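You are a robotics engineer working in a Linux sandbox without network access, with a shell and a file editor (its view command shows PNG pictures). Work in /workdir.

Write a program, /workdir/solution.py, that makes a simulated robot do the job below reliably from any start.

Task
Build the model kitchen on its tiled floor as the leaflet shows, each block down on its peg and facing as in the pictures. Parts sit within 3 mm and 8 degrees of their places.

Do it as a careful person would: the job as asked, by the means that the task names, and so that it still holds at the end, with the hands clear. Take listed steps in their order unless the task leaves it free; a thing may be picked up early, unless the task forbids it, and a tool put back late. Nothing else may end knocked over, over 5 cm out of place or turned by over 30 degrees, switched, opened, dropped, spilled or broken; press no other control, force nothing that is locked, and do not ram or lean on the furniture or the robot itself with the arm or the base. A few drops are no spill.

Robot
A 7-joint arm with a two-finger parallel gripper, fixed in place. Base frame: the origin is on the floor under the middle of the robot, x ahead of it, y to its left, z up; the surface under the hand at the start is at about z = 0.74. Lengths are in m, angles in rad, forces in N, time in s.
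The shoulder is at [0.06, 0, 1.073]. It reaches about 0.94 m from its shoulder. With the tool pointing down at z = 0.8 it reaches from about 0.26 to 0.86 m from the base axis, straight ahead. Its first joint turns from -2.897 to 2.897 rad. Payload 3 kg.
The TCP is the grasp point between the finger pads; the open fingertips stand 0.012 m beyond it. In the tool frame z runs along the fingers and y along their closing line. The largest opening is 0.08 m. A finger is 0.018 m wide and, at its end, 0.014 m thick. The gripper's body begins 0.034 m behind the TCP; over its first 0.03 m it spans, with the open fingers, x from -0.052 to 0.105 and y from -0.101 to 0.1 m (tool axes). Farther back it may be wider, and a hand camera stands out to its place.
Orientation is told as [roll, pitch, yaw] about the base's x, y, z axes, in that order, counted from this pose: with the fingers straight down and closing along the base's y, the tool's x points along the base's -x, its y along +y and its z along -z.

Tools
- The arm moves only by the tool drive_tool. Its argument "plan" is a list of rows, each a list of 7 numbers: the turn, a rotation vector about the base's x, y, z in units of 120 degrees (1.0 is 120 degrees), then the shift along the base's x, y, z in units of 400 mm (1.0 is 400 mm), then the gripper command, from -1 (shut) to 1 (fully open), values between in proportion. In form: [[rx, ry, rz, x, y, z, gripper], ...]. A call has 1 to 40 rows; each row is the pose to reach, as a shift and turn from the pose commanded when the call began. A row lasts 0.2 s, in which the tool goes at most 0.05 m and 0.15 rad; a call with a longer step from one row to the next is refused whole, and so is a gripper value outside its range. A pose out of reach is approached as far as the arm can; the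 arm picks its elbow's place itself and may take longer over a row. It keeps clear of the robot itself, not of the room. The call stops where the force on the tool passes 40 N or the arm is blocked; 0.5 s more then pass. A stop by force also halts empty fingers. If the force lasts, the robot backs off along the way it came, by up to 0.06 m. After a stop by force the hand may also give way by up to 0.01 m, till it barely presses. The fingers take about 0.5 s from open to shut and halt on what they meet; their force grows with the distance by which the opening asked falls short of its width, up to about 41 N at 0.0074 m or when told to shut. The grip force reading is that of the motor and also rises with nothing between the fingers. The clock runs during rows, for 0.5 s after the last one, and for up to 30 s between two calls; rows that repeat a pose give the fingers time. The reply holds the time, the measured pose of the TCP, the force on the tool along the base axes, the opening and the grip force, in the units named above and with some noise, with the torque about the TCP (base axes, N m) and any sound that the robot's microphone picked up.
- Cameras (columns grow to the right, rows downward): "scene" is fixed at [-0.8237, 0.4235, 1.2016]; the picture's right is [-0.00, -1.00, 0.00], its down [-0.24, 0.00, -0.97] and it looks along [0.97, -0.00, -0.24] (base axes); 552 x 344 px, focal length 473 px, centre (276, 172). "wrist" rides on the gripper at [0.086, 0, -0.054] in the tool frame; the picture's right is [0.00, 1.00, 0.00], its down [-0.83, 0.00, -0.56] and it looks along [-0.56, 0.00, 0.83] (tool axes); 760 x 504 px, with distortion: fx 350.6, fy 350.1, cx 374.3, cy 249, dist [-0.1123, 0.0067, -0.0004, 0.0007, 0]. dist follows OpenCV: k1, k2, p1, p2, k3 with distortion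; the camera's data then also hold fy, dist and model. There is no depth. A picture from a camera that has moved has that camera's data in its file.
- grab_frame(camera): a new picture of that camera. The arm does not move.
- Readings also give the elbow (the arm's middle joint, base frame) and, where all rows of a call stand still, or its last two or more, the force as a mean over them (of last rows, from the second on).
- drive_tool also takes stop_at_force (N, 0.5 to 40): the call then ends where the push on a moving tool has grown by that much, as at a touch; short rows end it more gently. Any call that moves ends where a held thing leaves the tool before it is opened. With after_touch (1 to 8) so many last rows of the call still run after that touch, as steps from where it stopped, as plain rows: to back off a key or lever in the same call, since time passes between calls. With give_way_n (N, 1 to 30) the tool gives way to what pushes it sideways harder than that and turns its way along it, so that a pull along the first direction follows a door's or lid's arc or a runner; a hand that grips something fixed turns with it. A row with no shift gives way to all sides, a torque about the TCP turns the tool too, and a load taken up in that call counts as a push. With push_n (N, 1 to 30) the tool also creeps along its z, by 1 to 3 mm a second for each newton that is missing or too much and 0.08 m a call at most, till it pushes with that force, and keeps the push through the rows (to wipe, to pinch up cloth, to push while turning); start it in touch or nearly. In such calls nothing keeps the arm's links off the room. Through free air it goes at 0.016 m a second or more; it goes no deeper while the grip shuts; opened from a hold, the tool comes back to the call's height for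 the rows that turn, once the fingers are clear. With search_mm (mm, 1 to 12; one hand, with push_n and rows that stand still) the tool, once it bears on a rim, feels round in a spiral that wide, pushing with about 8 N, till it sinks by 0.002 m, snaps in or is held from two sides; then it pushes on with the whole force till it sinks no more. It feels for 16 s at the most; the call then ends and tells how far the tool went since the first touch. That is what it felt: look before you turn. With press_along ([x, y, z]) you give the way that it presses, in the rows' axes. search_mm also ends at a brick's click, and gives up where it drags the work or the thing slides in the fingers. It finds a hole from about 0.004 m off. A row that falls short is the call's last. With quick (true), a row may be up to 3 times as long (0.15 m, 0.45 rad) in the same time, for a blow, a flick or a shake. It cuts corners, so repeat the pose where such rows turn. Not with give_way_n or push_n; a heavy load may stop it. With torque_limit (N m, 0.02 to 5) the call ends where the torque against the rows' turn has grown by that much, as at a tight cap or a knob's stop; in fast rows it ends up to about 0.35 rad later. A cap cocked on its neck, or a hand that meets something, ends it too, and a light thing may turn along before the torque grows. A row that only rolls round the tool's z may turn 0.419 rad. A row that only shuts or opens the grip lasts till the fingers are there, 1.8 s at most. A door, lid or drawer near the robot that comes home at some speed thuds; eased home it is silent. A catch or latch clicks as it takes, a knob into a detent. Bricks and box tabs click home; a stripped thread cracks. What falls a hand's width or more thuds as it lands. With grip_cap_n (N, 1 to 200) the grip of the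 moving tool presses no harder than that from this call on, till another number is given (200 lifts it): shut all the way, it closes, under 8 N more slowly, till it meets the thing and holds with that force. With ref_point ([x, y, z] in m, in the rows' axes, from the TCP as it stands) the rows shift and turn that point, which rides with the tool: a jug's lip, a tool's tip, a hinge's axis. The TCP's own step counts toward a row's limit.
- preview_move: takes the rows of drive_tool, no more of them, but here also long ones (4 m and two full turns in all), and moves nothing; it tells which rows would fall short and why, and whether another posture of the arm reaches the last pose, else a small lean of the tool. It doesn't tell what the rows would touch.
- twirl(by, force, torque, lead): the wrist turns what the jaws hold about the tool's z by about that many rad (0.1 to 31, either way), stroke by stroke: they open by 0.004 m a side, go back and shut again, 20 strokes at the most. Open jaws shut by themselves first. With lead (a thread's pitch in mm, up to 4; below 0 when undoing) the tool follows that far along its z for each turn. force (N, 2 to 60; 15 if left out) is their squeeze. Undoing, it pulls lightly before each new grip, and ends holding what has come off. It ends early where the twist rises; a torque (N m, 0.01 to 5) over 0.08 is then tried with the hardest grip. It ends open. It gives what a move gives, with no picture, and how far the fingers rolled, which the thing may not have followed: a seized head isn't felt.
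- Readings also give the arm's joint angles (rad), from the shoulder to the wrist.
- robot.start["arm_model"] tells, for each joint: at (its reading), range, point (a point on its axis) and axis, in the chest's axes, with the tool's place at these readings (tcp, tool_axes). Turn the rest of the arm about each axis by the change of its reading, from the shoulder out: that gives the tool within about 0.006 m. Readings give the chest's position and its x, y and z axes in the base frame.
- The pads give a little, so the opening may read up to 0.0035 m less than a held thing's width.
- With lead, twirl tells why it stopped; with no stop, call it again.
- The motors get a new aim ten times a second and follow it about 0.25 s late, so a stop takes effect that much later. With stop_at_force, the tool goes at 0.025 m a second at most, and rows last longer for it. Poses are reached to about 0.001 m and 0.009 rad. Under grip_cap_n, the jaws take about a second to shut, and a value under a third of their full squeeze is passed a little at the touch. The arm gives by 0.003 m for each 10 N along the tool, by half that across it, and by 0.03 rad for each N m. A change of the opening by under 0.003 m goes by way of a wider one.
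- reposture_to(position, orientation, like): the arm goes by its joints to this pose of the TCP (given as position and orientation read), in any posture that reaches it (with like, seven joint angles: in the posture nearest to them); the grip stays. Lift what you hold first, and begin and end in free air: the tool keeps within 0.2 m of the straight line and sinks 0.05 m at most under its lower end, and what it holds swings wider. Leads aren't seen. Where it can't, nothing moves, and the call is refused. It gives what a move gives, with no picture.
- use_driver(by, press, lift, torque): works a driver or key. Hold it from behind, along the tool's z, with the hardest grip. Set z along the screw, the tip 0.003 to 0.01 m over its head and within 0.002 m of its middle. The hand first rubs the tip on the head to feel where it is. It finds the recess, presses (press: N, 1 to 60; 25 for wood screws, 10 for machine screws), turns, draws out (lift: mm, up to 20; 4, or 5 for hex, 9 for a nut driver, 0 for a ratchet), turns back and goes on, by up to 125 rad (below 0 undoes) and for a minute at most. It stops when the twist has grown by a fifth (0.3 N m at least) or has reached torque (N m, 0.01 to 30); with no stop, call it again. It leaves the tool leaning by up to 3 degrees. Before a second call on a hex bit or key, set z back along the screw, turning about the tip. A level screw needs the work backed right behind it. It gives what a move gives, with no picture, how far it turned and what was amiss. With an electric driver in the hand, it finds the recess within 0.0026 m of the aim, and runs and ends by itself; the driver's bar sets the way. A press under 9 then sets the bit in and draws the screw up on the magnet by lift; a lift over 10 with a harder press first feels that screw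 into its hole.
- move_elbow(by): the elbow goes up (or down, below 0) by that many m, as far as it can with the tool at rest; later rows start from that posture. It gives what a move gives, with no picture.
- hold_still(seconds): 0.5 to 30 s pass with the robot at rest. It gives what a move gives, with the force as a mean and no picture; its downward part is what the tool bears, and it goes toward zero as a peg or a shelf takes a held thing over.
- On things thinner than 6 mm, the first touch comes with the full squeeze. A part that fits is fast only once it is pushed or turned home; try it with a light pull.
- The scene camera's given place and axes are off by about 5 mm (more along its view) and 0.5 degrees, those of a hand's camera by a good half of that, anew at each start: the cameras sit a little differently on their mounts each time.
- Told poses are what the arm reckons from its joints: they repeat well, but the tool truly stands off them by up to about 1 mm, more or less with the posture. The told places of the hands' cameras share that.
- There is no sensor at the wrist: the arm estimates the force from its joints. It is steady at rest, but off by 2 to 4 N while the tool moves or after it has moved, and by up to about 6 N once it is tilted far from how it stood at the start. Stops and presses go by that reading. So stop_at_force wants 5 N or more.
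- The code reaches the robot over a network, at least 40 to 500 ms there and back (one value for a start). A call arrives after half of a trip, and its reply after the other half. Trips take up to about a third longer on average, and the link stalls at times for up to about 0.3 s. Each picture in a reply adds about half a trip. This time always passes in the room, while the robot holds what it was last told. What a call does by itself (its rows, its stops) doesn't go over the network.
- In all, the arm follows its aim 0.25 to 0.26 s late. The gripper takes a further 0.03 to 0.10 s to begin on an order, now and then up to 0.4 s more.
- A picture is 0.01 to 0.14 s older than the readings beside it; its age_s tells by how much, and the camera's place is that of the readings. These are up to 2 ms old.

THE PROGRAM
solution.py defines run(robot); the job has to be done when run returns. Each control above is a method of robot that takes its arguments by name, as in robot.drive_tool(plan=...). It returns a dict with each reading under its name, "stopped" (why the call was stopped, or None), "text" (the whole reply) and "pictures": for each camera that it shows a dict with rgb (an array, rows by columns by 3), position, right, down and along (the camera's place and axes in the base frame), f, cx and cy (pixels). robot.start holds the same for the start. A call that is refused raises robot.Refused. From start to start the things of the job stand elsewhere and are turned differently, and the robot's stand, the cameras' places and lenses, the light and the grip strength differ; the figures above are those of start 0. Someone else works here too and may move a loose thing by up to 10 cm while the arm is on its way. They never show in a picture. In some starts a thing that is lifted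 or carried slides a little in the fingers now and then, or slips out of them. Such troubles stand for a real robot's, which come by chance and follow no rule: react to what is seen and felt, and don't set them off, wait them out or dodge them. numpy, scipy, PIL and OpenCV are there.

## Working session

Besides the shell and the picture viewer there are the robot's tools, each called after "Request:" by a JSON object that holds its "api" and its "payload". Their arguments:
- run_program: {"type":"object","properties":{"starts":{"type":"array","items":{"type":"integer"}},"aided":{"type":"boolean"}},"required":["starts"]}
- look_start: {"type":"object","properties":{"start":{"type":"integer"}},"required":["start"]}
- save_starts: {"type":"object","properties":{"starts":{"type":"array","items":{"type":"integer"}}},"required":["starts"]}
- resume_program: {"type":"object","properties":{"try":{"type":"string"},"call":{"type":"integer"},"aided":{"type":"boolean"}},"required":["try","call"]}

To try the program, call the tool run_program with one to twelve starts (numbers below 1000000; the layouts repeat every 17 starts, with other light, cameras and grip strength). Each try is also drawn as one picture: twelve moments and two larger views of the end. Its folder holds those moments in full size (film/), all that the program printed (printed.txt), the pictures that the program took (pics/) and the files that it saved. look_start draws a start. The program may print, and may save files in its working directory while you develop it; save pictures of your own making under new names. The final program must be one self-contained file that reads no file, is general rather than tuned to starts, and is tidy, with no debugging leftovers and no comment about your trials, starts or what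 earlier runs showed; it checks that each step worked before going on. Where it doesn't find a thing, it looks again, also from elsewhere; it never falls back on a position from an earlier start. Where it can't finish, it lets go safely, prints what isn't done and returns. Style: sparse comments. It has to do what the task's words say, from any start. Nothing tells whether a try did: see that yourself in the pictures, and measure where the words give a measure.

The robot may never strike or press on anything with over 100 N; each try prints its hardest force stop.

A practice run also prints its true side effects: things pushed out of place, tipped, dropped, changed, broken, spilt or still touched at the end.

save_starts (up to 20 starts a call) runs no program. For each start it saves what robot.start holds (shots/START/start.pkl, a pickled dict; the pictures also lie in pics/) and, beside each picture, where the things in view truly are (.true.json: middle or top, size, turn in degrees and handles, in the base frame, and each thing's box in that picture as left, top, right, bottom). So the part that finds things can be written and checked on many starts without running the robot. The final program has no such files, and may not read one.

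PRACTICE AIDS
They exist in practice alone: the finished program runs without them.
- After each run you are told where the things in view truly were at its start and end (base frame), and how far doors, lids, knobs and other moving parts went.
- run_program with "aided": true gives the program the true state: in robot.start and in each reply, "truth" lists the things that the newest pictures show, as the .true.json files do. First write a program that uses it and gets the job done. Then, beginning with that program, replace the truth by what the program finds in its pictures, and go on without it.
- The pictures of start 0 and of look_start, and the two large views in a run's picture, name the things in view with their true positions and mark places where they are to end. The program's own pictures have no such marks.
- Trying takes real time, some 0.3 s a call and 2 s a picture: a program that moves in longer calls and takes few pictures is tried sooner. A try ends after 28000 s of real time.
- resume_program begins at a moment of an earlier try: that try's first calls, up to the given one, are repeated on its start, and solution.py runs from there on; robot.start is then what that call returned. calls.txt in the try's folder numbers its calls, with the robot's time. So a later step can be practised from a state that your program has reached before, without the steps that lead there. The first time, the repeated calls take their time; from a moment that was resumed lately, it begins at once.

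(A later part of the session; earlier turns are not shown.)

```bash
cd /workdir; cat src/00_head.py src/10_parts.py
```

```text
"""Builds the model kitchen of the leaflet on its tiled floor."""
import collections
import copy
import functools
import itertools
import math

import cv2
import numpy as np
from scipy import ndimage, special
from scipy.spatial.transform import Rotation

cv2.setNumThreads(1)

MM = 0.001
UP = np.array([0.0, 0.0, 1.0])
CORNERS = np.array(list(itertools.product((-1.0, 1.0), repeat=3)))


class Mishap(Exception):
    """A step did not work, and is to be tried again."""


class Unfinished(Exception):
    """The job can't be finished."""


# ---------------------------------------------------------------- geometry

def unit(v):
    return v / np.maximum(np.linalg.norm(v, axis=-1, keepdims=True), 1e-12)


def wrap(angle):
    return (angle + math.pi) % (2 * math.pi) - math.pi


def turn(w):
    return Rotation.from_rotvec(w).as_matrix()


def turn_z(angle):
    return turn(np.multiply.outer(angle, UP))


def turn_vector(R):
    return Rotation.from_matrix(R).as_rotvec()


def pose(R=np.eye(3), p=(0.0, 0.0, 0.0)):
    R, p = np.asarray(R), np.asarray(p)
    T = np.zeros(np.broadcast_shapes(R.shape[:-2], p.shape[:-1]) + (4, 4))
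    T[..., :3, :3], T[..., :3, 3], T[..., 3, 3] = R, p, 1.0
    return T


def inverse(T):
    R = np.swapaxes(T[..., :3, :3], -1, -2)
    return pose(R, -(R @ T[..., :3, 3:])[..., 0])


def apply(T, points):
    return np.asarray(points) @ np.swapaxes(T[..., :3, :3], -1, -2) + (T[:3, 3] if T.ndim == 2 else T[..., None, :3, 3])


def shifted(T, by):
    return pose(T[..., :3, :3], T[..., :3, 3] + by)


def backed(T, by):
    return shifted(T, -by * T[..., :3, 2])


def twisted(T, step, about):
    """T turned by step[3:] about a point and then shifted by step[:3]."""
    R = turn(step[..., 3:])
    return pose(R, about + step[..., :3] - R @ about) @ T


def grid(*axes):
    return np.stack(np.meshgrid(*axes, indexing="ij"), -1)


def heading(T):
    return math.atan2(T[1, 0], T[0, 0])


def angle_between(A, B):
    return float(np.linalg.norm(turn_vector(A[:3, :3] @ B[:3, :3].T)))


def distance(A, B):
    return np.linalg.norm(A[..., :3, 3] - B[..., :3, 3], axis=-1)


class Boxes:
    """Oriented boxes: their poses (n, 4, 4) and half sizes (n, 3)."""

    def __init__(self, poses=(), halves=()):
        self.poses = np.reshape(poses, (-1, 4, 4))
        self.halves = np.reshape(halves, (-1, 3))

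    @staticmethod
    def spanning(spans):
        spans = np.reshape(spans, (-1, 3, 2)) * MM
        return Boxes(pose(p=spans.mean(2)), np.abs(spans[..., 1] - spans[..., 0]) / 2)

    def __add__(self, other):
        return Boxes(np.concatenate([self.poses, other.poses]), np.concatenate([self.halves, other.halves]))

    def __len__(self):
        return len(self.halves)

    def __getitem__(self, index):
        return Boxes(self.poses[index], self.halves[index])

    def moved(self, T):
        return Boxes(T @ self.poses, self.halves)

    def grown(self, by):
        return Boxes(self.poses, self.halves + by)

    def corners(self):
        return apply(self.poses, CORNERS * self.halves[:, None]).reshape(-1, 3)

    def local(self, points):
        return (points - self.poses[:, None, :3, 3]) @ self.poses[:, :3, :3]

    def contain(self, points):
        return (np.abs(self.local(points)) <= self.halves[:, None]).all(2).any(0)

    def hide(self, eye, points):
        """Which of the points lie behind or inside a box, as seen from the eye."""
        middle = points.mean(0)
        sight, to_box = middle - eye, self.poses[:, :3, 3] - eye
        along = np.clip(to_box @ sight / (sight @ sight), 0, 1)
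        spread = np.linalg.norm(points - middle, axis=1).max()
        near = self[np.linalg.norm(to_box - along[:, None] * sight, axis=1) < spread + np.linalg.norm(self.halves, axis=1)]
        start = near.local(eye[None])
        step = 1 / (near.local(points) - start + 1e-12)
        centre, width = -start * step, np.abs(near.halves[:, None] * step)
        low, high = centre - width, centre + width
        enter = np.maximum(np.maximum(low[..., 0], low[..., 1]), low[..., 2])
        leave = np.minimum(np.minimum(high[..., 0], high[..., 1]), high[..., 2])
        return ((enter < leave) & (enter < 1) & (leave > 0)).any(0)

    def clearance(self, placements, others, cap=0.03):
        """For each placement of these boxes, a lower bound of their distance from the others."""
        result = np.full(len(placements), cap)
        mine = placements[:, None] @ self.poses
        offset = others.local(mine[..., :3, 3].reshape(-1, 3))
        rough = np.linalg.norm(np.maximum(np.abs(offset) - others.halves[:, None], 0), axis=2)
        j, k = np.nonzero(rough < np.tile(np.linalg.norm(self.halves, axis=1), len(placements)) + cap)
        for s in range(0, len(j), 20000):
            jj, kk = j[s:s + 20000], k[s:s + 20000]
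            R = np.swapaxes(others.poses[jj, :3, :3], 1, 2) @ mine.reshape(-1, 4, 4)[kk, :3, :3]
            t, a, b, A = offset[jj, kk], others.halves[jj], self.halves[kk % len(self)], np.abs(R)
            gap = np.maximum((np.abs(t) - a - (A @ b[..., None])[..., 0]).max(1),
                             (np.abs((t[:, None] @ R)[:, 0]) - b - (a[:, None] @ A)[:, 0]).max(1))
            u, v = [1, 2, 0], [2, 0, 1]
            cross = (np.abs(t[:, v, None] * R[:, u] - t[:, u, None] * R[:, v])
                     - a[:, u, None] * A[:, v] - a[:, v, None] * A[:, u]
                     - b[:, None, u] * A[:, :, v] - b[:, None, v] * A[:, :, u])
            sine = np.sqrt(np.maximum(1 - R * R, 1e-9))
            gap = np.maximum(gap, np.where(sine > 0.02, cross / sine, -1.0).max((1, 2)))
            np.minimum.at(result, kk // len(self), gap)
        return result


def join(groups):
    return sum(groups, Boxes())


# ---------------------------------------------------------------- the kit and its leaflet (sizes in mm)

PEG_HEIGHT = 5


def block(width, depth, low, high, x=0.0, y=0.0):
    return x - width / 2, x + width / 2, y - depth / 2, y + depth / 2, low, high


def peg(level, x=0.0, y=0.0, width=14, depth=14):
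    return block(width, depth, level, level + PEG_HEIGHT, x, y)


ROW, ISLAND_ROW, MIDDLE, ISLAND_MIDDLE = 62.0, -50.0, 20.5, -30.5
FLOOR_PEGS = [(x, ROW) for x in (-118.5, -77.5, -36.5, MIDDLE, 77.5, 118.5)] + [(ISLAND_MIDDLE + x, ISLAND_ROW) for x in (-51, 0, 51)]
FLOOR = Boxes.spanning([block(290, 190, -15, 0)] + [peg(0, x, y) for x, y in FLOOR_PEGS])
TILE_LINES = ([((x, -94, 0), (x, 94, 0), UP, True) for x in range(-120, 121, 40)]
              + [((-144, y, 0), (144, y, 0), UP, True) for y in range(-80, 81, 40)])
BENCH_HEIGHT, MAT_LEVEL, TABLE_LEVEL, TRAY_HEIGHT = 0.74, -0.015, -0.025, 0.06
WORK_MAT = Boxes.spanning(block(900, 320, -10, 0))
LEAFLET = Boxes.spanning(block(420, 3, 0, 300, y=1.5))
```

```bash
cd /workdir; cat src/20_view.py src/25_bench.py src/28_kinds.py
```

```text
# ---------------------------------------------------------------- pictures

HIDDEN, THING, WOOD, MAT = range(4)
WOOD_HUE, MAT_HUE = (0.073, -0.173), (-0.37, -0.153)


def tint(rgb):
    """Red and blue against green, as logarithms, and the logarithm of green."""
    r, g, b = np.moveaxis(np.log(np.asarray(rgb, np.float32) + 6), -1, 0)
    return np.stack([r - g, b - g, g], -1)


def has_hue(tints, hue, least, aside):
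    along = tints[..., :2] @ np.float32(hue) / np.dot(hue, hue)
    return (along > least) & (along < 2.3) & (np.abs(tints[..., :2] @ unit(np.float32([-hue[1], hue[0]]))) < aside)


class View:
    """A picture with its camera. `mount` corrects the told place of the camera; `grey` is the tiled floor's tint."""

    def __init__(self, picture, mount=np.eye(4), blind=Boxes(), grey=None):
        self.rgb, self.grey = np.ascontiguousarray(picture["rgb"], dtype=np.uint8), grey
        axes = Rotation.from_matrix(np.array([picture["right"], picture["down"], picture["along"]]).T).as_matrix()
        self.told = pose(axes, picture["position"])
        self.T = self.told @ mount
        self.focal = np.array([picture["f"], picture.get("fy", picture["f"])])
        self.centre = np.array([picture["cx"], picture["cy"]])
        self.dist = np.array(picture.get("dist", np.zeros(5)), dtype=float)
        self.size = np.array(self.rgb.shape[1::-1])
        self.free = cv2.circle(np.zeros(self.rgb.shape[:2], np.uint8), self.centre.astype(int), int(1.17 * self.focal[0]), 1, -1)
        self.free[self.silhouette(blind.moved(self.told))] = 0

    @property
    def eye(self):
        return self.T[:3, 3]

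    def within(self, frame):
        """The same picture, for points that are given in another frame."""
        view = copy.copy(self)
        view.T = inverse(frame) @ self.T
        return view

    def project(self, points):
        q = (points - self.eye) @ self.T[:3, :3]
        depth = np.maximum(q[..., 2], 1e-4)
        x, y = np.clip(q[..., 0] / depth, -4, 4), np.clip(q[..., 1] / depth, -4, 4)
        k1, k2, p1, p2, k3 = self.dist
        r2 = np.minimum(x * x + y * y, 2.6)
        gain = 1 + r2 * (k1 + r2 * (k2 + r2 * k3)) + 2 * (p1 * y + p2 * x)
        return np.stack([x * gain + p2 * r2, y * gain + p1 * r2], -1) * self.focal + self.centre

    def slope(self, points):
        """How the pixel of each point changes as the point moves: (n, 2, 3)."""
        uv = self.project(points[:, None] + np.vstack([np.zeros(3), np.eye(3) * 1e-5]))
        return np.swapaxes(uv[:, 1:] - uv[:, :1], 1, 2) / 1e-5

    def rays(self, uv):
        K = np.array([[self.focal[0], 0, self.centre[0]], [0, self.focal[1], self.centre[1]], [0, 0, 1]])
        xy = cv2.undistortPointsIter(np.reshape(uv, (-1, 1, 2)).astype(float), K, self.dist, None, None, (3, 30, 1e-6))
        return np.column_stack([xy[:, 0], np.ones(len(xy))]) @ self.T[:3, :3].T

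    def on_level(self, uv, z):
        rays = self.rays(uv)
        return self.eye + rays * ((z - self.eye[2]) / np.minimum(rays[:, 2], -1e-3))[:, None]

    def silhouette(self, boxes):
        mask = np.zeros(self.rgb.shape[:2], np.uint8)
        for box in boxes.corners().reshape(-1, 8, 3):
            outline = self.project((box[:, None] + box).reshape(-1, 3) / 2)
            cv2.fillConvexPoly(mask, cv2.convexHull(np.clip(outline, -3000, 3000).astype(np.int32)), 1)
        return mask > 0

    def lookup(self, image, uv):
        """The image's values at the nearest pixels, and 0 outside of it."""
        u, v = (uv[..., 0] + 0.5).astype(np.int32), (uv[..., 1] + 0.5).astype(np.int32)
        inside = (u >= 4) & (v >= 4) & (u < self.size[0] - 4) & (v < self.size[1] - 4)
        values = image[v * inside, u * inside]
        return values * inside.reshape(inside.shape + (1,) * (image.ndim - 2))

    def shows(self, uv):
        return self.lookup(self.free, uv) > 0

    def colours(self, uv):
        grid = np.reshape(uv, (len(uv), -1, 2)).astype(np.float32)
        values = cv2.remap(self.rgb, grid, None, cv2.INTER_LINEAR, borderMode=cv2.BORDER_REPLICATE)
        return values.reshape(uv.shape[:-1] + (3,)).astype(np.float32)

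    def flattened(self, T, xs, ys):
        """The picture laid onto the plane z = 0 of a frame, and where it shows that plane."""
        uv = self.project(apply(T, grid(xs, ys, [0.0])[:, :, 0]))
        return self.colours(uv), self.shows(uv)

    def tints(self):
        return (tint(cv2.GaussianBlur(self.rgb.astype(np.float32), (0, 0), 1.0)) - self.grey).astype(np.float16)

    def cover(self):
        """Each pixel as HIDDEN by the hand, taken by a THING, or bare WOOD or MAT."""
        tints = self.tints.astype(np.float32)
        return np.uint8(np.select([has_hue(tints, WOOD_HUE, 0.6, 0.1), has_hue(tints, MAT_HUE, 0.55, 0.13)], [WOOD, MAT], THING) * self.free)

    def edge_map(self):
        """At half size, for six directions: how near each pixel is to an edge that runs that way."""
        image = cv2.GaussianBlur(self.rgb.astype(np.float32), (0, 0), 1.1)
        image = np.log(image + 30)
        dx, dy = cv2.Sobel(image, -1, 1, 0), cv2.Sobel(image, -1, 0, 1)
        xx, yy, xy = (dx * dx).sum(2), (dy * dy).sum(2), (dx * dy).sum(2)
        power, angle = xx + yy, 0.5 * np.arctan2(2 * xy, xx - yy)
        crest = cv2.Canny(*(np.int16(1000 * np.sqrt(power) * f(angle)) for f in (np.cos, np.sin)), 60, 110, L2gradient=True)
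        near_thing = cv2.dilate(cv2.morphologyEx(np.uint8(self.cover == THING), cv2.MORPH_OPEN, np.ones((3, 3))), np.ones((5, 5)))
        strength = 255 * power / (power + 0.035) * (crest > 0) * self.free * (0.35 + 0.65 * near_thing)
        layers = []
        for k in range(6):
            layer = np.uint8(strength * (np.abs(np.sin(angle - k * math.pi / 6)) > 0.92))
            for radius in range(7):
                shape = cv2.getStructuringElement(cv2.MORPH_CROSS if radius % 2 else cv2.MORPH_RECT, (3, 3))
                layer = np.maximum(layer, cv2.subtract(cv2.dilate(layer, shape), 30))
            layers.append(np.where(self.free, np.maximum(layer, 1), 0)[::2, ::2])
        return np.pad(np.array(layers), ((0, 0), (1, 1), (1, 1)))

    def find_edges(self, points, tangents, thin, reach):
        """Searches across each model edge for an edge (or a thin dark line) in the picture.

        Returns the offsets in pixels, their strengths and how the offsets change as the points move."""
        uv, slope = self.project(points), self.slope(points)
        along = unit((slope @ tangents[..., None])[..., 0])
        across = along[:, ::-1] * (-1, 1)
        steps = np.arange(-math.ceil(reach) - 3, math.ceil(reach) + 4)
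        strip = (uv[:, None, None] + steps[:, None, None] * across[:, None, None]
                 + np.array([-2.0, 0.0, 2.0])[:, None] * along[:, None, None])
        profile = self.colours(strip).sum(2) / 3
        level = profile[:, 2:-2].sum(2) / 3
        contrast = np.linalg.norm(profile[:, 3:-1] - profile[:, 1:-3], axis=2)
        dip = np.maximum((profile[:, 4:] + profile[:, :-4]).sum(2) / 3 - 2 * level, 0)
        contrast = np.where(thin[:, None], dip, contrast)
        left, middle, right = contrast[:, :-2], contrast[:, 1:-1], contrast[:, 2:]
        offset = steps[3:-3] + np.clip(0.5 * (right - left) / np.maximum(2 * middle - left - right, 1e-6), -0.5, 0.5)
        ratio = (middle / (level[:, 1:-1] + 40) / 0.09) ** 2
        strength = ratio / (1 + ratio) * (middle >= left) * (middle >= right) * (np.abs(offset) <= reach)
        best = np.argmax(strength * ratio ** 0.1 * np.exp(-(offset / reach) ** 2), axis=1)
        rows = np.arange(len(best))
        return offset[rows, best], strength[rows, best], (across[:, None] @ slope)[:, 0]


class Outline:
    """Sample points along the edges of a shape, with the faces that meet there. Round things show only their silhouettes."""

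    def __init__(self, boxes, spacing, lines=(), tubes=(), core=Boxes()):
        segments = []
        for T, half in zip(boxes.poses, boxes.halves):
            for a in range(3):
                for s, t in itertools.product((-1, 1), repeat=2):
                    n1, n2 = s * T[:3, (a + 1) % 3], t * T[:3, (a + 2) % 3]
                    middle = T[:3, 3] + n1 * half[(a + 1) % 3] + n2 * half[(a + 2) % 3]
                    if half[a] > 3.1 * MM:
                        segments.append((middle, T[:3, a] * half[a], n1, n2, False, False))
        for start, end, normal, thin in lines:
            segments.append((np.add(start, end) * MM / 2, np.subtract(end, start) * MM / 2, normal, normal, thin, False))
        for start, end, radius in tubes:
            middle, half = np.add(start, end) * MM / 2, np.subtract(end, start) * MM / 2
            normals = turn(np.outer(np.arange(25) * math.pi / 12, unit(half))) @ (1, 0, 0)
            segments += [(middle + radius * MM * normals[k], half, normals[k - 1], normals[k + 1], False, True) for k in range(1, 24, 2)]
        rows = []
        for middle, half, *traits in segments:
            length = np.linalg.norm(half)
            n = max(2, round(2 * length / spacing))
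            rows += [(middle + half * (1 - min(0.3, MM / length)) * ((2 * k + 1) / n - 1), half / length, *traits) for k in range(n)]
        self.points, self.tangents, self.n1, self.n2, self.thin, self.smooth = (np.array(column) for column in zip(*rows))
        self.solid, self.size = (boxes + core).grown(-0.3 * MM), len(rows) - 0.75 * self.smooth.sum()

    def near(self, point, radius):
        outline, kept = copy.copy(self), np.linalg.norm(self.points - point, axis=1) < radius
        for name in ("points", "tangents", "n1", "n2", "thin", "smooth"):
            setattr(outline, name, getattr(self, name)[kept])
        return outline

    def visible(self, view, T, others=Boxes()):
        """Indices of the samples in sight, and which of those lie on the silhouette."""
        eye = apply(inverse(T), view.eye)
        sight = unit(eye - self.points)
        a, b = (sight * self.n1).sum(1), (sight * self.n2).sum(1)
        front, back = np.maximum(a, b), np.minimum(a, b)
        facing = np.where(self.smooth, front * back < 0, (front > 0.1) & (np.abs(back - 0.05) > 0.05))
        index = np.flatnonzero(facing & view.shows(view.project(apply(T, self.points))))
        if len(index):
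            index = index[~(self.solid + others.moved(inverse(T))).hide(eye, self.points[index] + sight[index] * 0.6 * MM)]
        return index, back[index] < 0


def edge_rows(outline, T, view, index, reach, about):
    """Weighted linear equations for a small motion of T that brings its edges onto the picture's."""
    points = apply(T, outline.points[index])
    offset, strength, slope = view.find_edges(points, outline.tangents[index] @ T[:3, :3].T, outline.thin[index], reach)
    return np.hstack([slope, np.cross(points - about, slope)]), offset, strength


def robust_step(J, offset, strength, scale, stiffness, pull):
    """Solves J step = offset, outliers aside, against springs that pull the step towards `pull`."""
    step = np.zeros(J.shape[1])
    for spread in (2.0, 1.3, 1.0, 1.0):
        weighted = J.T * (strength / (1 + ((offset - J @ step) / (scale * spread)) ** 2) ** 2)
        step = np.linalg.solve(weighted @ J + np.diag(stiffness), weighted @ offset + stiffness * pull)
    return step


LOOSE, SNUG, TIGHT = np.repeat([0.02, 0.4], 3), np.repeat([0.003, 0.08], 3), np.repeat([0.001, 0.01], 3)
SLIDING = np.array([1, 1, 0.01, 0.01, 0.01, 1])


def fit(outline, T, views, others=Boxes(), reaches=(6, 4, 3, 2), play=LOOSE):
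    """Refines a pose on the edges in the views; `play` is how far each coordinate is expected to be off."""
    about = apply(T, outline.points.mean(0))
    total = np.zeros(6)
    for reach in reaches:
        seen = [(view, outline.visible(view, T, others)[0]) for view in views]
        rows = [edge_rows(outline, T, view, index, reach, about + total[:3]) for view, index in seen if len(index)]
        if not rows:
            break
        J, offset, strength = (np.concatenate(column) for column in zip(*rows))
        step = robust_step(J, offset, strength, 0.4 * reach, (0.5 * reach / play) ** 2, -total)
        T = twisted(T, step, about + total[:3])
        total += step
    return T


def agreement(outline, T, views, others=Boxes(), reach=1.5):
    """The share of the edges in sight that the pictures bear out, and how much of them is in sight."""
    found = expected = 0.0
    for view in views:
        index, silhouette = outline.visible(view, T, others)
        if len(index):
            _, offset, strength = edge_rows(outline, T, view, index, reach + 0.5, T[:3, 3])
            weight = np.where(silhouette, 1.0, 0.5)
            found += weight @ (strength * np.exp(-0.5 * (offset / reach) ** 2))
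            expected += weight.sum()
    return found / (expected + 1.0), expected


def support(outline, T, views, others):
    """Like the agreement, but higher for a pose that accounts for more edges."""
    share, amount = agreement(outline, T, views, others)
    return 1.6 * (share - 0.3) * amount / outline.size


BOX_EDGES = np.array([(i, j) for i, j in itertools.combinations(range(8), 2) if np.abs(CORNERS[i] - CORNERS[j]).sum() == 2])
EDGE_MIDDLES = CORNERS[BOX_EDGES].mean(1)


def rough_score(half, views, poses):
    """For many poses of a box: how much of its edges lies near edges in the pictures."""
    if len(poses) > 3000:
        return np.concatenate([rough_score(half, views, poses[i:i + 3000]) for i in range(0, len(poses), 3000)])
    points = apply(poses, np.vstack([CORNERS, EDGE_MIDDLES]) * half)
    found, expected = np.zeros(len(poses)), np.full(len(poses), 30.0)
    for view in views:
        eye = ((view.eye - poses[:, None, :3, 3]) @ poses[:, :3, :3]).astype(np.float32)
        faces = ((eye * np.float32(EDGE_MIDDLES) > half) @ np.ones(3, np.float32))
        uv = np.float32(view.project(points) / 2 + 1.5)
        first, middle, last = uv[:, BOX_EDGES[:, 0]], uv[:, 8:], uv[:, BOX_EDGES[:, 1]]
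        du, dv = np.moveaxis(last - first, -1, 0)
        weight = np.minimum(np.hypot(du, dv), 45) * np.float32([0, 1, 0.5])[faces.astype(int)]
        layer = np.rint(np.arctan2(dv, du) * (6 / math.pi) + 12).astype(np.int32) % 6
        _, rows, columns = view.edge_map.shape
        for at in (0.75 * first + 0.25 * middle, 0.25 * first + 0.75 * middle, 0.25 * last + 0.75 * middle, 0.75 * last + 0.25 * middle):
            u, v = np.clip(at[..., 0], 0, columns - 1).astype(np.int32), np.clip(at[..., 1], 0, rows - 1).astype(np.int32)
            near = view.edge_map.take((layer * rows + v) * columns + u)
            found += (weight * near).sum(1) / 255
            expected += (weight * (near > 0)).sum(1)
    return found / expected


def climb(score, half, poses, spread, rounds=7, tries=40):
    """Moves each pose of a box to where its score is higher, by random steps that shrink."""
    random = np.random.default_rng(0)
< truncated lines 279-328 >
...   view.T = view.told @ mount
    return floor, mount


def floor_grey(views, floor):
    points = apply(floor, grid(np.arange(-0.13, 0.13, 0.01), np.arange(-0.08, 0.08, 0.01), [0.0]).reshape(-1, 3))
    pixels = [(view, view.project(points)) for view in views]
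    return np.median(np.concatenate([tint(view.colours(uv))[view.shows(uv)] for view, uv in pixels]), axis=0)


def share(views, points, classes):
    """For each point, the share of the pictures showing it in which it falls on these classes of pixel."""
    cover = np.array([view.lookup(view.cover, view.project(points)) for view in views])
    return np.isin(cover, classes).sum(0) / np.maximum((cover != HIDDEN).sum(0), 1)


def bounding_box(points, low, high):
    """The smallest upright box round some points of the plane; its x runs along its longer side."""
    centre, size, angle = cv2.minAreaRect(np.float32(points))
    T = pose(turn_z(math.radians(angle + 90 * (size[1] > size[0]))), (*centre, (low + high) / 2))
    return Boxes(T, (max(size) / 2, min(size) / 2, (high - low) / 2))


class Bench:
    """The things that stay in place. Its frame lies on the mat, with x along the bench and y away from the robot."""

    def __init__(self, views, floor, shoulder):
        axis = np.arange(-0.7, 0.7, 0.004)
        cells = grid(axis, axis, [MAT_LEVEL])[:, :, 0]
        green = ndimage.binary_opening(share(views, apply(floor, cells), [MAT]) > 0.3, iterations=2)
        labels = ndimage.label(green | (np.abs(cells[..., :2]) < FLOOR.halves[0, :2] + 0.03).all(2))[0]
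        T = floor @ bounding_box(cells[green & (labels == labels[len(axis) // 2, len(axis) // 2])][:, :2], MAT_LEVEL, MAT_LEVEL).poses[0]
        T = T @ pose(turn_z(math.pi * (T[:3, 1] @ (T[:3, 3] - shoulder) < 0)))
        self.frame = fit(Outline(WORK_MAT, 0.01), T, views, reaches=(16, 10, 6, 4, 3), play=np.array([0.02, 0.02, 1e-5, 1e-5, 1e-5, 0.03]))
        self.mat = WORK_MAT.moved(self.frame)
        self.floor, self.leaflet, self.trays = floor, Boxes(), Boxes()
        self.table = Boxes.spanning(block(2000, 1200, -60, -10, y=380)).moved(self.frame)

    def fixtures(self):
        return FLOOR.moved(self.floor) + self.mat + self.table + self.leaflet + self.trays

    def backdrop(self):
        """The fixtures that are neither wood nor mat."""
        return self.leaflet + self.trays + FLOOR[:1].grown(-0.002).moved(self.floor)

    def occluders(self):
        return self.backdrop() + (self.mat + self.table).grown(-0.001)

    def level(self, points, margin=0.0):
        """The height of the ground under each point, with the mat and the floor wider by a margin."""
        height = np.full(len(points), self.floor[2, 3] + TABLE_LEVEL)
        for box, level in ((self.mat, MAT_LEVEL), (FLOOR[:1].moved(self.floor), 0.0)):
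            height[box.grown(UP + margin).contain(points)] = self.floor[2, 3] + level
        return height

    def find_leaflet(self, views):
        """The leaflet leans back behind the mat; the space behind it counts as solid."""
        places = grid(np.arange(-0.3, 0.3, 0.006), np.arange(0.1, 0.32, 0.005), [-0.003]).reshape(-1, 3)
        poses = self.frame @ pose(turn([-math.pi / 6, 0, 0]), places) @ LEAFLET.poses[0]
        score = functools.partial(rough_score, LEAFLET.halves[0], views)
        poses, scores = climb(score, LEAFLET.halves[0], poses[np.argsort(-score(poses))[:8]], (0.004, 0.015))
        self.leaflet = Boxes(poses[scores.argmax()] @ pose(p=(0, 0.06, 0)), LEAFLET.halves + (0, 0.06, 0))

    def find_surroundings(self, views):
        """The table's front and ends, and the trays: wide things that hide the wood behind the mat."""
        xs, ys = np.arange(-1.0, 1.0, 0.005), np.arange(-0.35, 0.5, 0.005)
        cells = grid(xs, ys, [TABLE_LEVEL - MAT_LEVEL])[:, :, 0]
        bare = ndimage.binary_opening(share(views, apply(self.frame, cells), [WOOD, MAT]) > 0.5, iterations=3)
        front = ys[np.argmax(bare[np.abs(xs) < 0.4].mean(0) > 0.5)]
        left, right = xs[bare[:, (ys > 0) & (ys < 0.2)].mean(1) > 0.5][[0, -1]]
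        self.table = Boxes.spanning(np.array([left, right, front, 0.6, -0.06, -0.01]) / MM).moved(self.frame)
        taken = share(views, apply(self.frame, cells + TRAY_HEIGHT * UP), [THING]) > 0.8
        taken &= ~ndimage.binary_erosion(bare) & (cells[..., 0] > left + 0.01) & (cells[..., 0] < right - 0.01) & (cells[..., 1] > 0.1)
        beside = np.abs(self.leaflet.local(apply(self.frame, cells.reshape(-1, 3)))[0, :, 0]) > LEAFLET.halves[0, 0] + 0.1
        labels, n = ndimage.label(ndimage.binary_opening(ndimage.binary_fill_holes(taken) & beside.reshape(taken.shape), np.ones((17, 17))))
        self.trays = join(bounding_box(cells[labels == k + 1][:, :2], -0.01, TRAY_HEIGHT - 0.01) for k in range(n)).grown(0.003).moved(self.frame)


# ---------------------------------------------------------------- the blocks and their places (sizes in mm)

QUARTER_TURNS = np.rint(Rotation.create_group("O").as_matrix())
CREAM, WHITE, BLACK = (-0.02, -0.02, 0.36), (-0.035, 0.03, 0.5), (-0.04, 0.07, -0.85)


class Pattern:
    """Marks on one face of a block: printed ones that change its brightness, or pegs, which change its hue."""

    def __init__(self, half, lean, marks, raised, trust):
        R = turn([lean, 0, 0])
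        self.half, self.raised, self.trust = np.abs(R.T) @ half, raised, trust
        self.frame, self.marks = pose(R, R[:, 2] * self.half[2]), np.array(marks) * (MM, MM, MM, MM, 1)

    def measure(self, T, view, others):
        """How strongly the marks show if the block lies thus (1: as printed), and the spread of that figure."""
        frame = T @ self.frame
        eye = apply(inverse(frame), view.eye)
        sight = unit(eye)
        if sight[2] < 0.22:
            return None
        pixel = np.linalg.norm(eye) / view.focal[0] / np.sqrt(1 - sight[:2] ** 2)
        inner = self.half[:2] - 0.6 * MM - 1.3 * pixel
        axes = [np.linspace(-r, r, max(3, int(2 * r / max(step, 0.5 * MM)))) for r, step in zip(inner, pixel)]
        points = apply(frame, grid(*axes, [0.0]).reshape(-1, 3))
        uv = view.project(points)
        seen = view.shows(uv) & ~others.hide(view.eye, points)
        if inner.min() < 2 * MM or seen.mean() < 0.3:
            return None
        shift = -self.raised * 0.7 * PEG_HEIGHT * MM * sight[:2] / sight[2]
        spans = [[special.ndtr((axis - mark[2 * k] - shift[k]) / blur) - special.ndtr((axis - mark[2 * k + 1] - shift[k]) / blur)
                  for k, (axis, blur) in enumerate(zip(axes, np.hypot(pixel, 0.4 * MM)))] for mark in self.marks]
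        model = sum(mark[4] * np.outer(*span) for mark, span in zip(self.marks, spans)).ravel()
        colours = view.colours(uv)
        actual = tint(colours) @ (1, -1, 0) if self.raised else np.log(colours @ (0.6, 0.3, 0.1) + 6)
        actual = actual * (-1 if self.raised and np.median(tint(colours)[:, 1]) < -0.6 else 1)
        shading = np.polynomial.legendre.legvander2d(*(grid(*axes) / inner).reshape(-1, 2).T, (2, 2 if self.raised else 4))[seen]
        both = np.column_stack([model, actual])[seen]
        model, actual = (both - shading @ np.linalg.lstsq(shading, both, rcond=1e-4)[0]).T
        power = model @ model + 1e-9
        strength = model @ actual / power
        return strength, 2.7 * np.std(actual - np.clip(strength, 0, 1.5) * model) / math.sqrt(power)

    def evidence(self, T, view, others):
        """The log odds that the marks are there."""
        strength, spread = self.measure(T, view, others) or (0.0, 100.0)
        there, absent = spread ** 2 + 0.3 ** 2, spread ** 2 + 0.08 ** 2
        strength = np.clip(strength, 0.0, 1.3 + spread)
        odds = 0.5 * ((strength - 0.04) ** 2 / absent - (strength - 1) ** 2 / there + math.log(absent / there))
        return self.trust * math.asinh(odds / self.trust)


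class Kind:
    """A kind of block. Its frame lies in the middle of its body, with the front towards -y.

    The sizes are given from its foot. Marks are rectangles (from, to, from, to, change of log brightness)."""

    def __init__(self, name, size, colour, extras=(), front=(), top=(), holes=((0, 0, 15, 15),), likenesses=1, tubes=(), handles=Boxes()):
        self.name, self.colour = name, np.float32(colour)
        self.half = np.array(size) * MM / 2
        self.boxes = Boxes.spanning([block(*size[:2], 0, size[2]), *extras]).moved(pose(p=-self.half * UP))
        self.body, self.extras = self.boxes[:1], self.boxes[1:]
        panels = [[(x, y, size[2] / 2) for x, y in ((a, c), (b, c), (b, d), (a, d))] for a, b, c, d, dark in top if dark < -1]
        lines = [(panel[k - 1], panel[k], UP, False) for panel in panels for k in range(4)]
        face = [[(x, -size[1] / 2, z - size[2] / 2) for x, z in ((a, c), (b, c), (b, d), (a, d))] for a, b, c, d, _ in front]
        marks = [(*corners[:2], (0, -1, 0), True) for corners in face if corners[2][2] - corners[1][2] < 0.55]
        marks += [(corners[k - 1], corners[k], (0, -1, 0), False) for corners in face for k in range(4) if np.ptp(corners, axis=0)[::2].min() > 15]
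        self.plain, self.outline = Outline(self.body, 0.003), Outline(self.boxes, 0.002, lines)
        self.marked = Outline(self.boxes, 0.002, lines + marks)
        if tubes:
            tubes = [(np.subtract(a, self.half * UP / MM), np.subtract(b, self.half * UP / MM), r) for a, b, r in tubes]
            circle = turn_z(np.linspace(0, 2 * math.pi, 17))[:, 0]
            rims = [(b + r * u, b + r * v, UP, False) for _, b, r in tubes if r > 5 for u, v in zip(circle, circle[1:])]
            self.outline = self.marked = Outline(self.body, 0.0015, rims, tubes, self.extras.grown(-0.6 * MM))
        self.pegs = self.extras[[span[5] - span[4] == PEG_HEIGHT for span in extras] or slice(0)]
        self.handles = handles.moved(pose(p=-self.half * UP))
        self.likenesses = pose(turn_z(np.arange(likenesses) * 2 * math.pi / likenesses))
        front = [(a, b, c - size[2] / 2, d - size[2] / 2, dark) for a, b, c, d, dark in front]
        foot = [(x - w / 2, x + w / 2, -y - d / 2, -y + d / 2, -0.5) for x, y, w, d in holes]
        pegs = [(*span[:4], 0.3) for span in extras if span[5] - span[4] == PEG_HEIGHT]
        self.patterns = [Pattern(self.half, *face) for face in ((math.pi / 2, front, False, 6), (0, top, False, 6),
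                                                                (0, pegs, True, 6), (math.pi, foot, False, 1.5)) if face[1]]

    def probes(self):
        """Points inside the block and just outside of it, with weights that add up to 1 and to -1."""
        cells = grid(*[np.arange(-0.0385, 0.04, 0.0035)] * 3).reshape(-1, 3)
        extras = apply(self.extras.poses, grid(*[(-0.6, 0, 0.6)] * 3).reshape(-1, 3) * self.extras.halves[:, None]).reshape(-1, 3)
        groups = [cells[self.body.contain(cells) & ~self.body.grown(-0.004).contain(cells)], extras[::2],
                  cells[self.boxes.grown(0.0062).contain(cells) & ~self.boxes.grown(0.0027).contain(cells)][::3]]
        return np.vstack(groups), np.concatenate([np.full(len(g), w / len(g)) for g, w in zip(groups, (0.6, 0.4, -1))])

    def turns(self, within):
        """The quarter turns that leave the body's shape as it is, to within so much."""
        return QUARTER_TURNS[np.abs(np.abs(QUARTER_TURNS) @ self.half - self.half).max(1) <= within / 2 + 1e-9]


def line(half, level, width=1.0, dark=-0.9):
    return -half, half, level - width / 2, level + width / 2, dark


def door(level, dark):
    return [line(16, level - 3, 1, dark), line(20, level, 0.5, dark), line(16, level + 3, 1, dark), line(20, 5.4, 0.4, -0.5)]


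WIDE = Kind("wide drawer", (72, 40, 52), CREAM, [peg(52)], [line(28, 48.7, 0.7), line(35, 25.7, 0.4), line(28, 22.3, 0.7)])
LOW = Kind("low drawer", (40, 40, 33), CREAM, [peg(33)], [line(15, 29.5, dark=-0.6), line(19, 5, 0.4, -0.5)])
HOB = Kind("hob", (72, 40, 10), WHITE, [peg(10, 0, 13, 30, 6)], top=[(-28.7, 28.7, -18.5, 3.9, -1.2)])
SPLASHBACK = Kind("splashback", (72, 14, 34), (-0.1, -0.77, 0.1), [peg(34, 0, 0, 30, 6)], holes=[(0, 0, 31, 7)], likenesses=2)
HOOD = Kind("hood", (58, 22, 36), (-0.05, 0.05, 0.3), [block(20, 16, 36, 50, y=3)],
            [line(22, 7.5), line(22, 28)] + [(x - w, x + w, 7.5, 28, -0.9) for x, w in ((-21.5, 0.5), (0, 1), (21.5, 0.5))], holes=[(0, 4, 31, 7)])
OVEN = Kind("oven", (40, 40, 70), (0.0, 0.02, 0.05), [peg(70)],
            [line(18.6, 67.1, 3.7), line(16.2, 47.2, 25.4), line(18.6, 28.3, 3.8), line(16.2, 11.8, 18.5)])
COFFEE = Kind("coffee machine", (40, 40, 70), BLACK, [peg(70)],
              [line(14.8, 52.4, 21.9, 0.8), line(3, 57.7, 11.5, -0.8), line(20, 18.6, 37.2, 0.6), line(18.6, 33.6, 3.8, -0.6), line(16.2, 14.3, 23.4, -0.6)])
CUPBOARD = Kind("cupboard", (40, 40, 44), CREAM, front=[line(15, 3.5, dark=-0.4)])
LARDER = Kind("larder", (40, 40, 147), CREAM, front=door(67.5, -0.8))
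FRIDGE = Kind("fridge", (40, 40, 147), (-0.2, 0.15, 0.1), front=door(58.3, -0.55))
ISLAND = Kind("island unit", (50, 46, 51), (0.0, -0.01, -0.45), [peg(51)], [line(24, z, 0.6, -0.35) for z in (4.5, 20, 35.5)])
ISLAND_TOP = Kind("island top", (158, 54, 11), WHITE, [peg(11, -50, 4.5), peg(11, 47, -15, 7, 7)],
                  top=[(32.5, 62, -3.5, 18.5, -0.4)], holes=[(x, 0, 15, 15) for x in (-51, 0, 51)])
SCALE = Kind("scale", (23.8, 25.7, 9.7), (-0.04, 0.05, -1.0), [block(15, 15, 9.7, 15.8)], likenesses=2, tubes=[((0, 0, 9.7), (0, 0, 15.8), 9.25)],
             handles=join(Boxes.spanning(block(18.5, 8, 9.7, 15.8)).moved(pose(turn_z(k * math.pi / 8))) for k in range(8)))
SPOUT = [(0, 0, 11.8), (0, 0, 27), (0, 3, 29.3), (0, 12, 30), (0, 14.3, 28), (0, 14.3, 23.5)]
TAP = Kind("tap", (14, 14, 11.8), (-0.02, 0.02, -0.1), [block(3.8, 3.8, 11.8, 30), block(3.8, 15, 28, 31.8, y=7.5), block(3.4, 3.4, 23.5, 30, y=14.3)],
           holes=[(0, 0, 8, 8)], tubes=[(a, b, 2.0) for a, b in zip(SPOUT, SPOUT[1:])], handles=Boxes.spanning(block(4, 13, 17, 32, y=3.5)))
SMALL = (SCALE, TAP)


class Slot:
    """A place in the kitchen, in the floor's frame, and the slot whose peg it sits on."""

    def __init__(self, kind, x, y, on=None):
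        self.kind, self.on = kind, on
        foot = np.zeros(3) if on is None else on.T[:3, 3] + on.kind.half * UP
        self.T = pose(p=foot + (x * MM, y * MM, kind.half[2]))


def leaflet_steps():
    lows = [Slot(LOW, x, ROW) for x in (-36.5, 77.5)]
    wide = Slot(WIDE, MIDDLE, ROW)
    hob = Slot(HOB, 0, 0, wide)
    splashback = Slot(SPLASHBACK, 0, 13, hob)
    machines = [Slot(OVEN, 0, 0, lows[0]), Slot(COFFEE, 0, 0, lows[1])]
    units = [Slot(ISLAND, ISLAND_MIDDLE + x, ISLAND_ROW) for x in (-51, 0, 51)]
    top = Slot(ISLAND_TOP, 0, 0, units[1])
    return [wide, *lows, hob, splashback, Slot(HOOD, 0, -4, splashback), *machines, *(Slot(CUPBOARD, 0, 0, slot) for slot in machines),
            Slot(FRIDGE, -77.5, ROW), Slot(LARDER, -118.5, ROW), Slot(LARDER, 118.5, ROW), *units, top,
            Slot(TAP, 47, -15, top), Slot(SCALE, -50, 4.5, top)]
```

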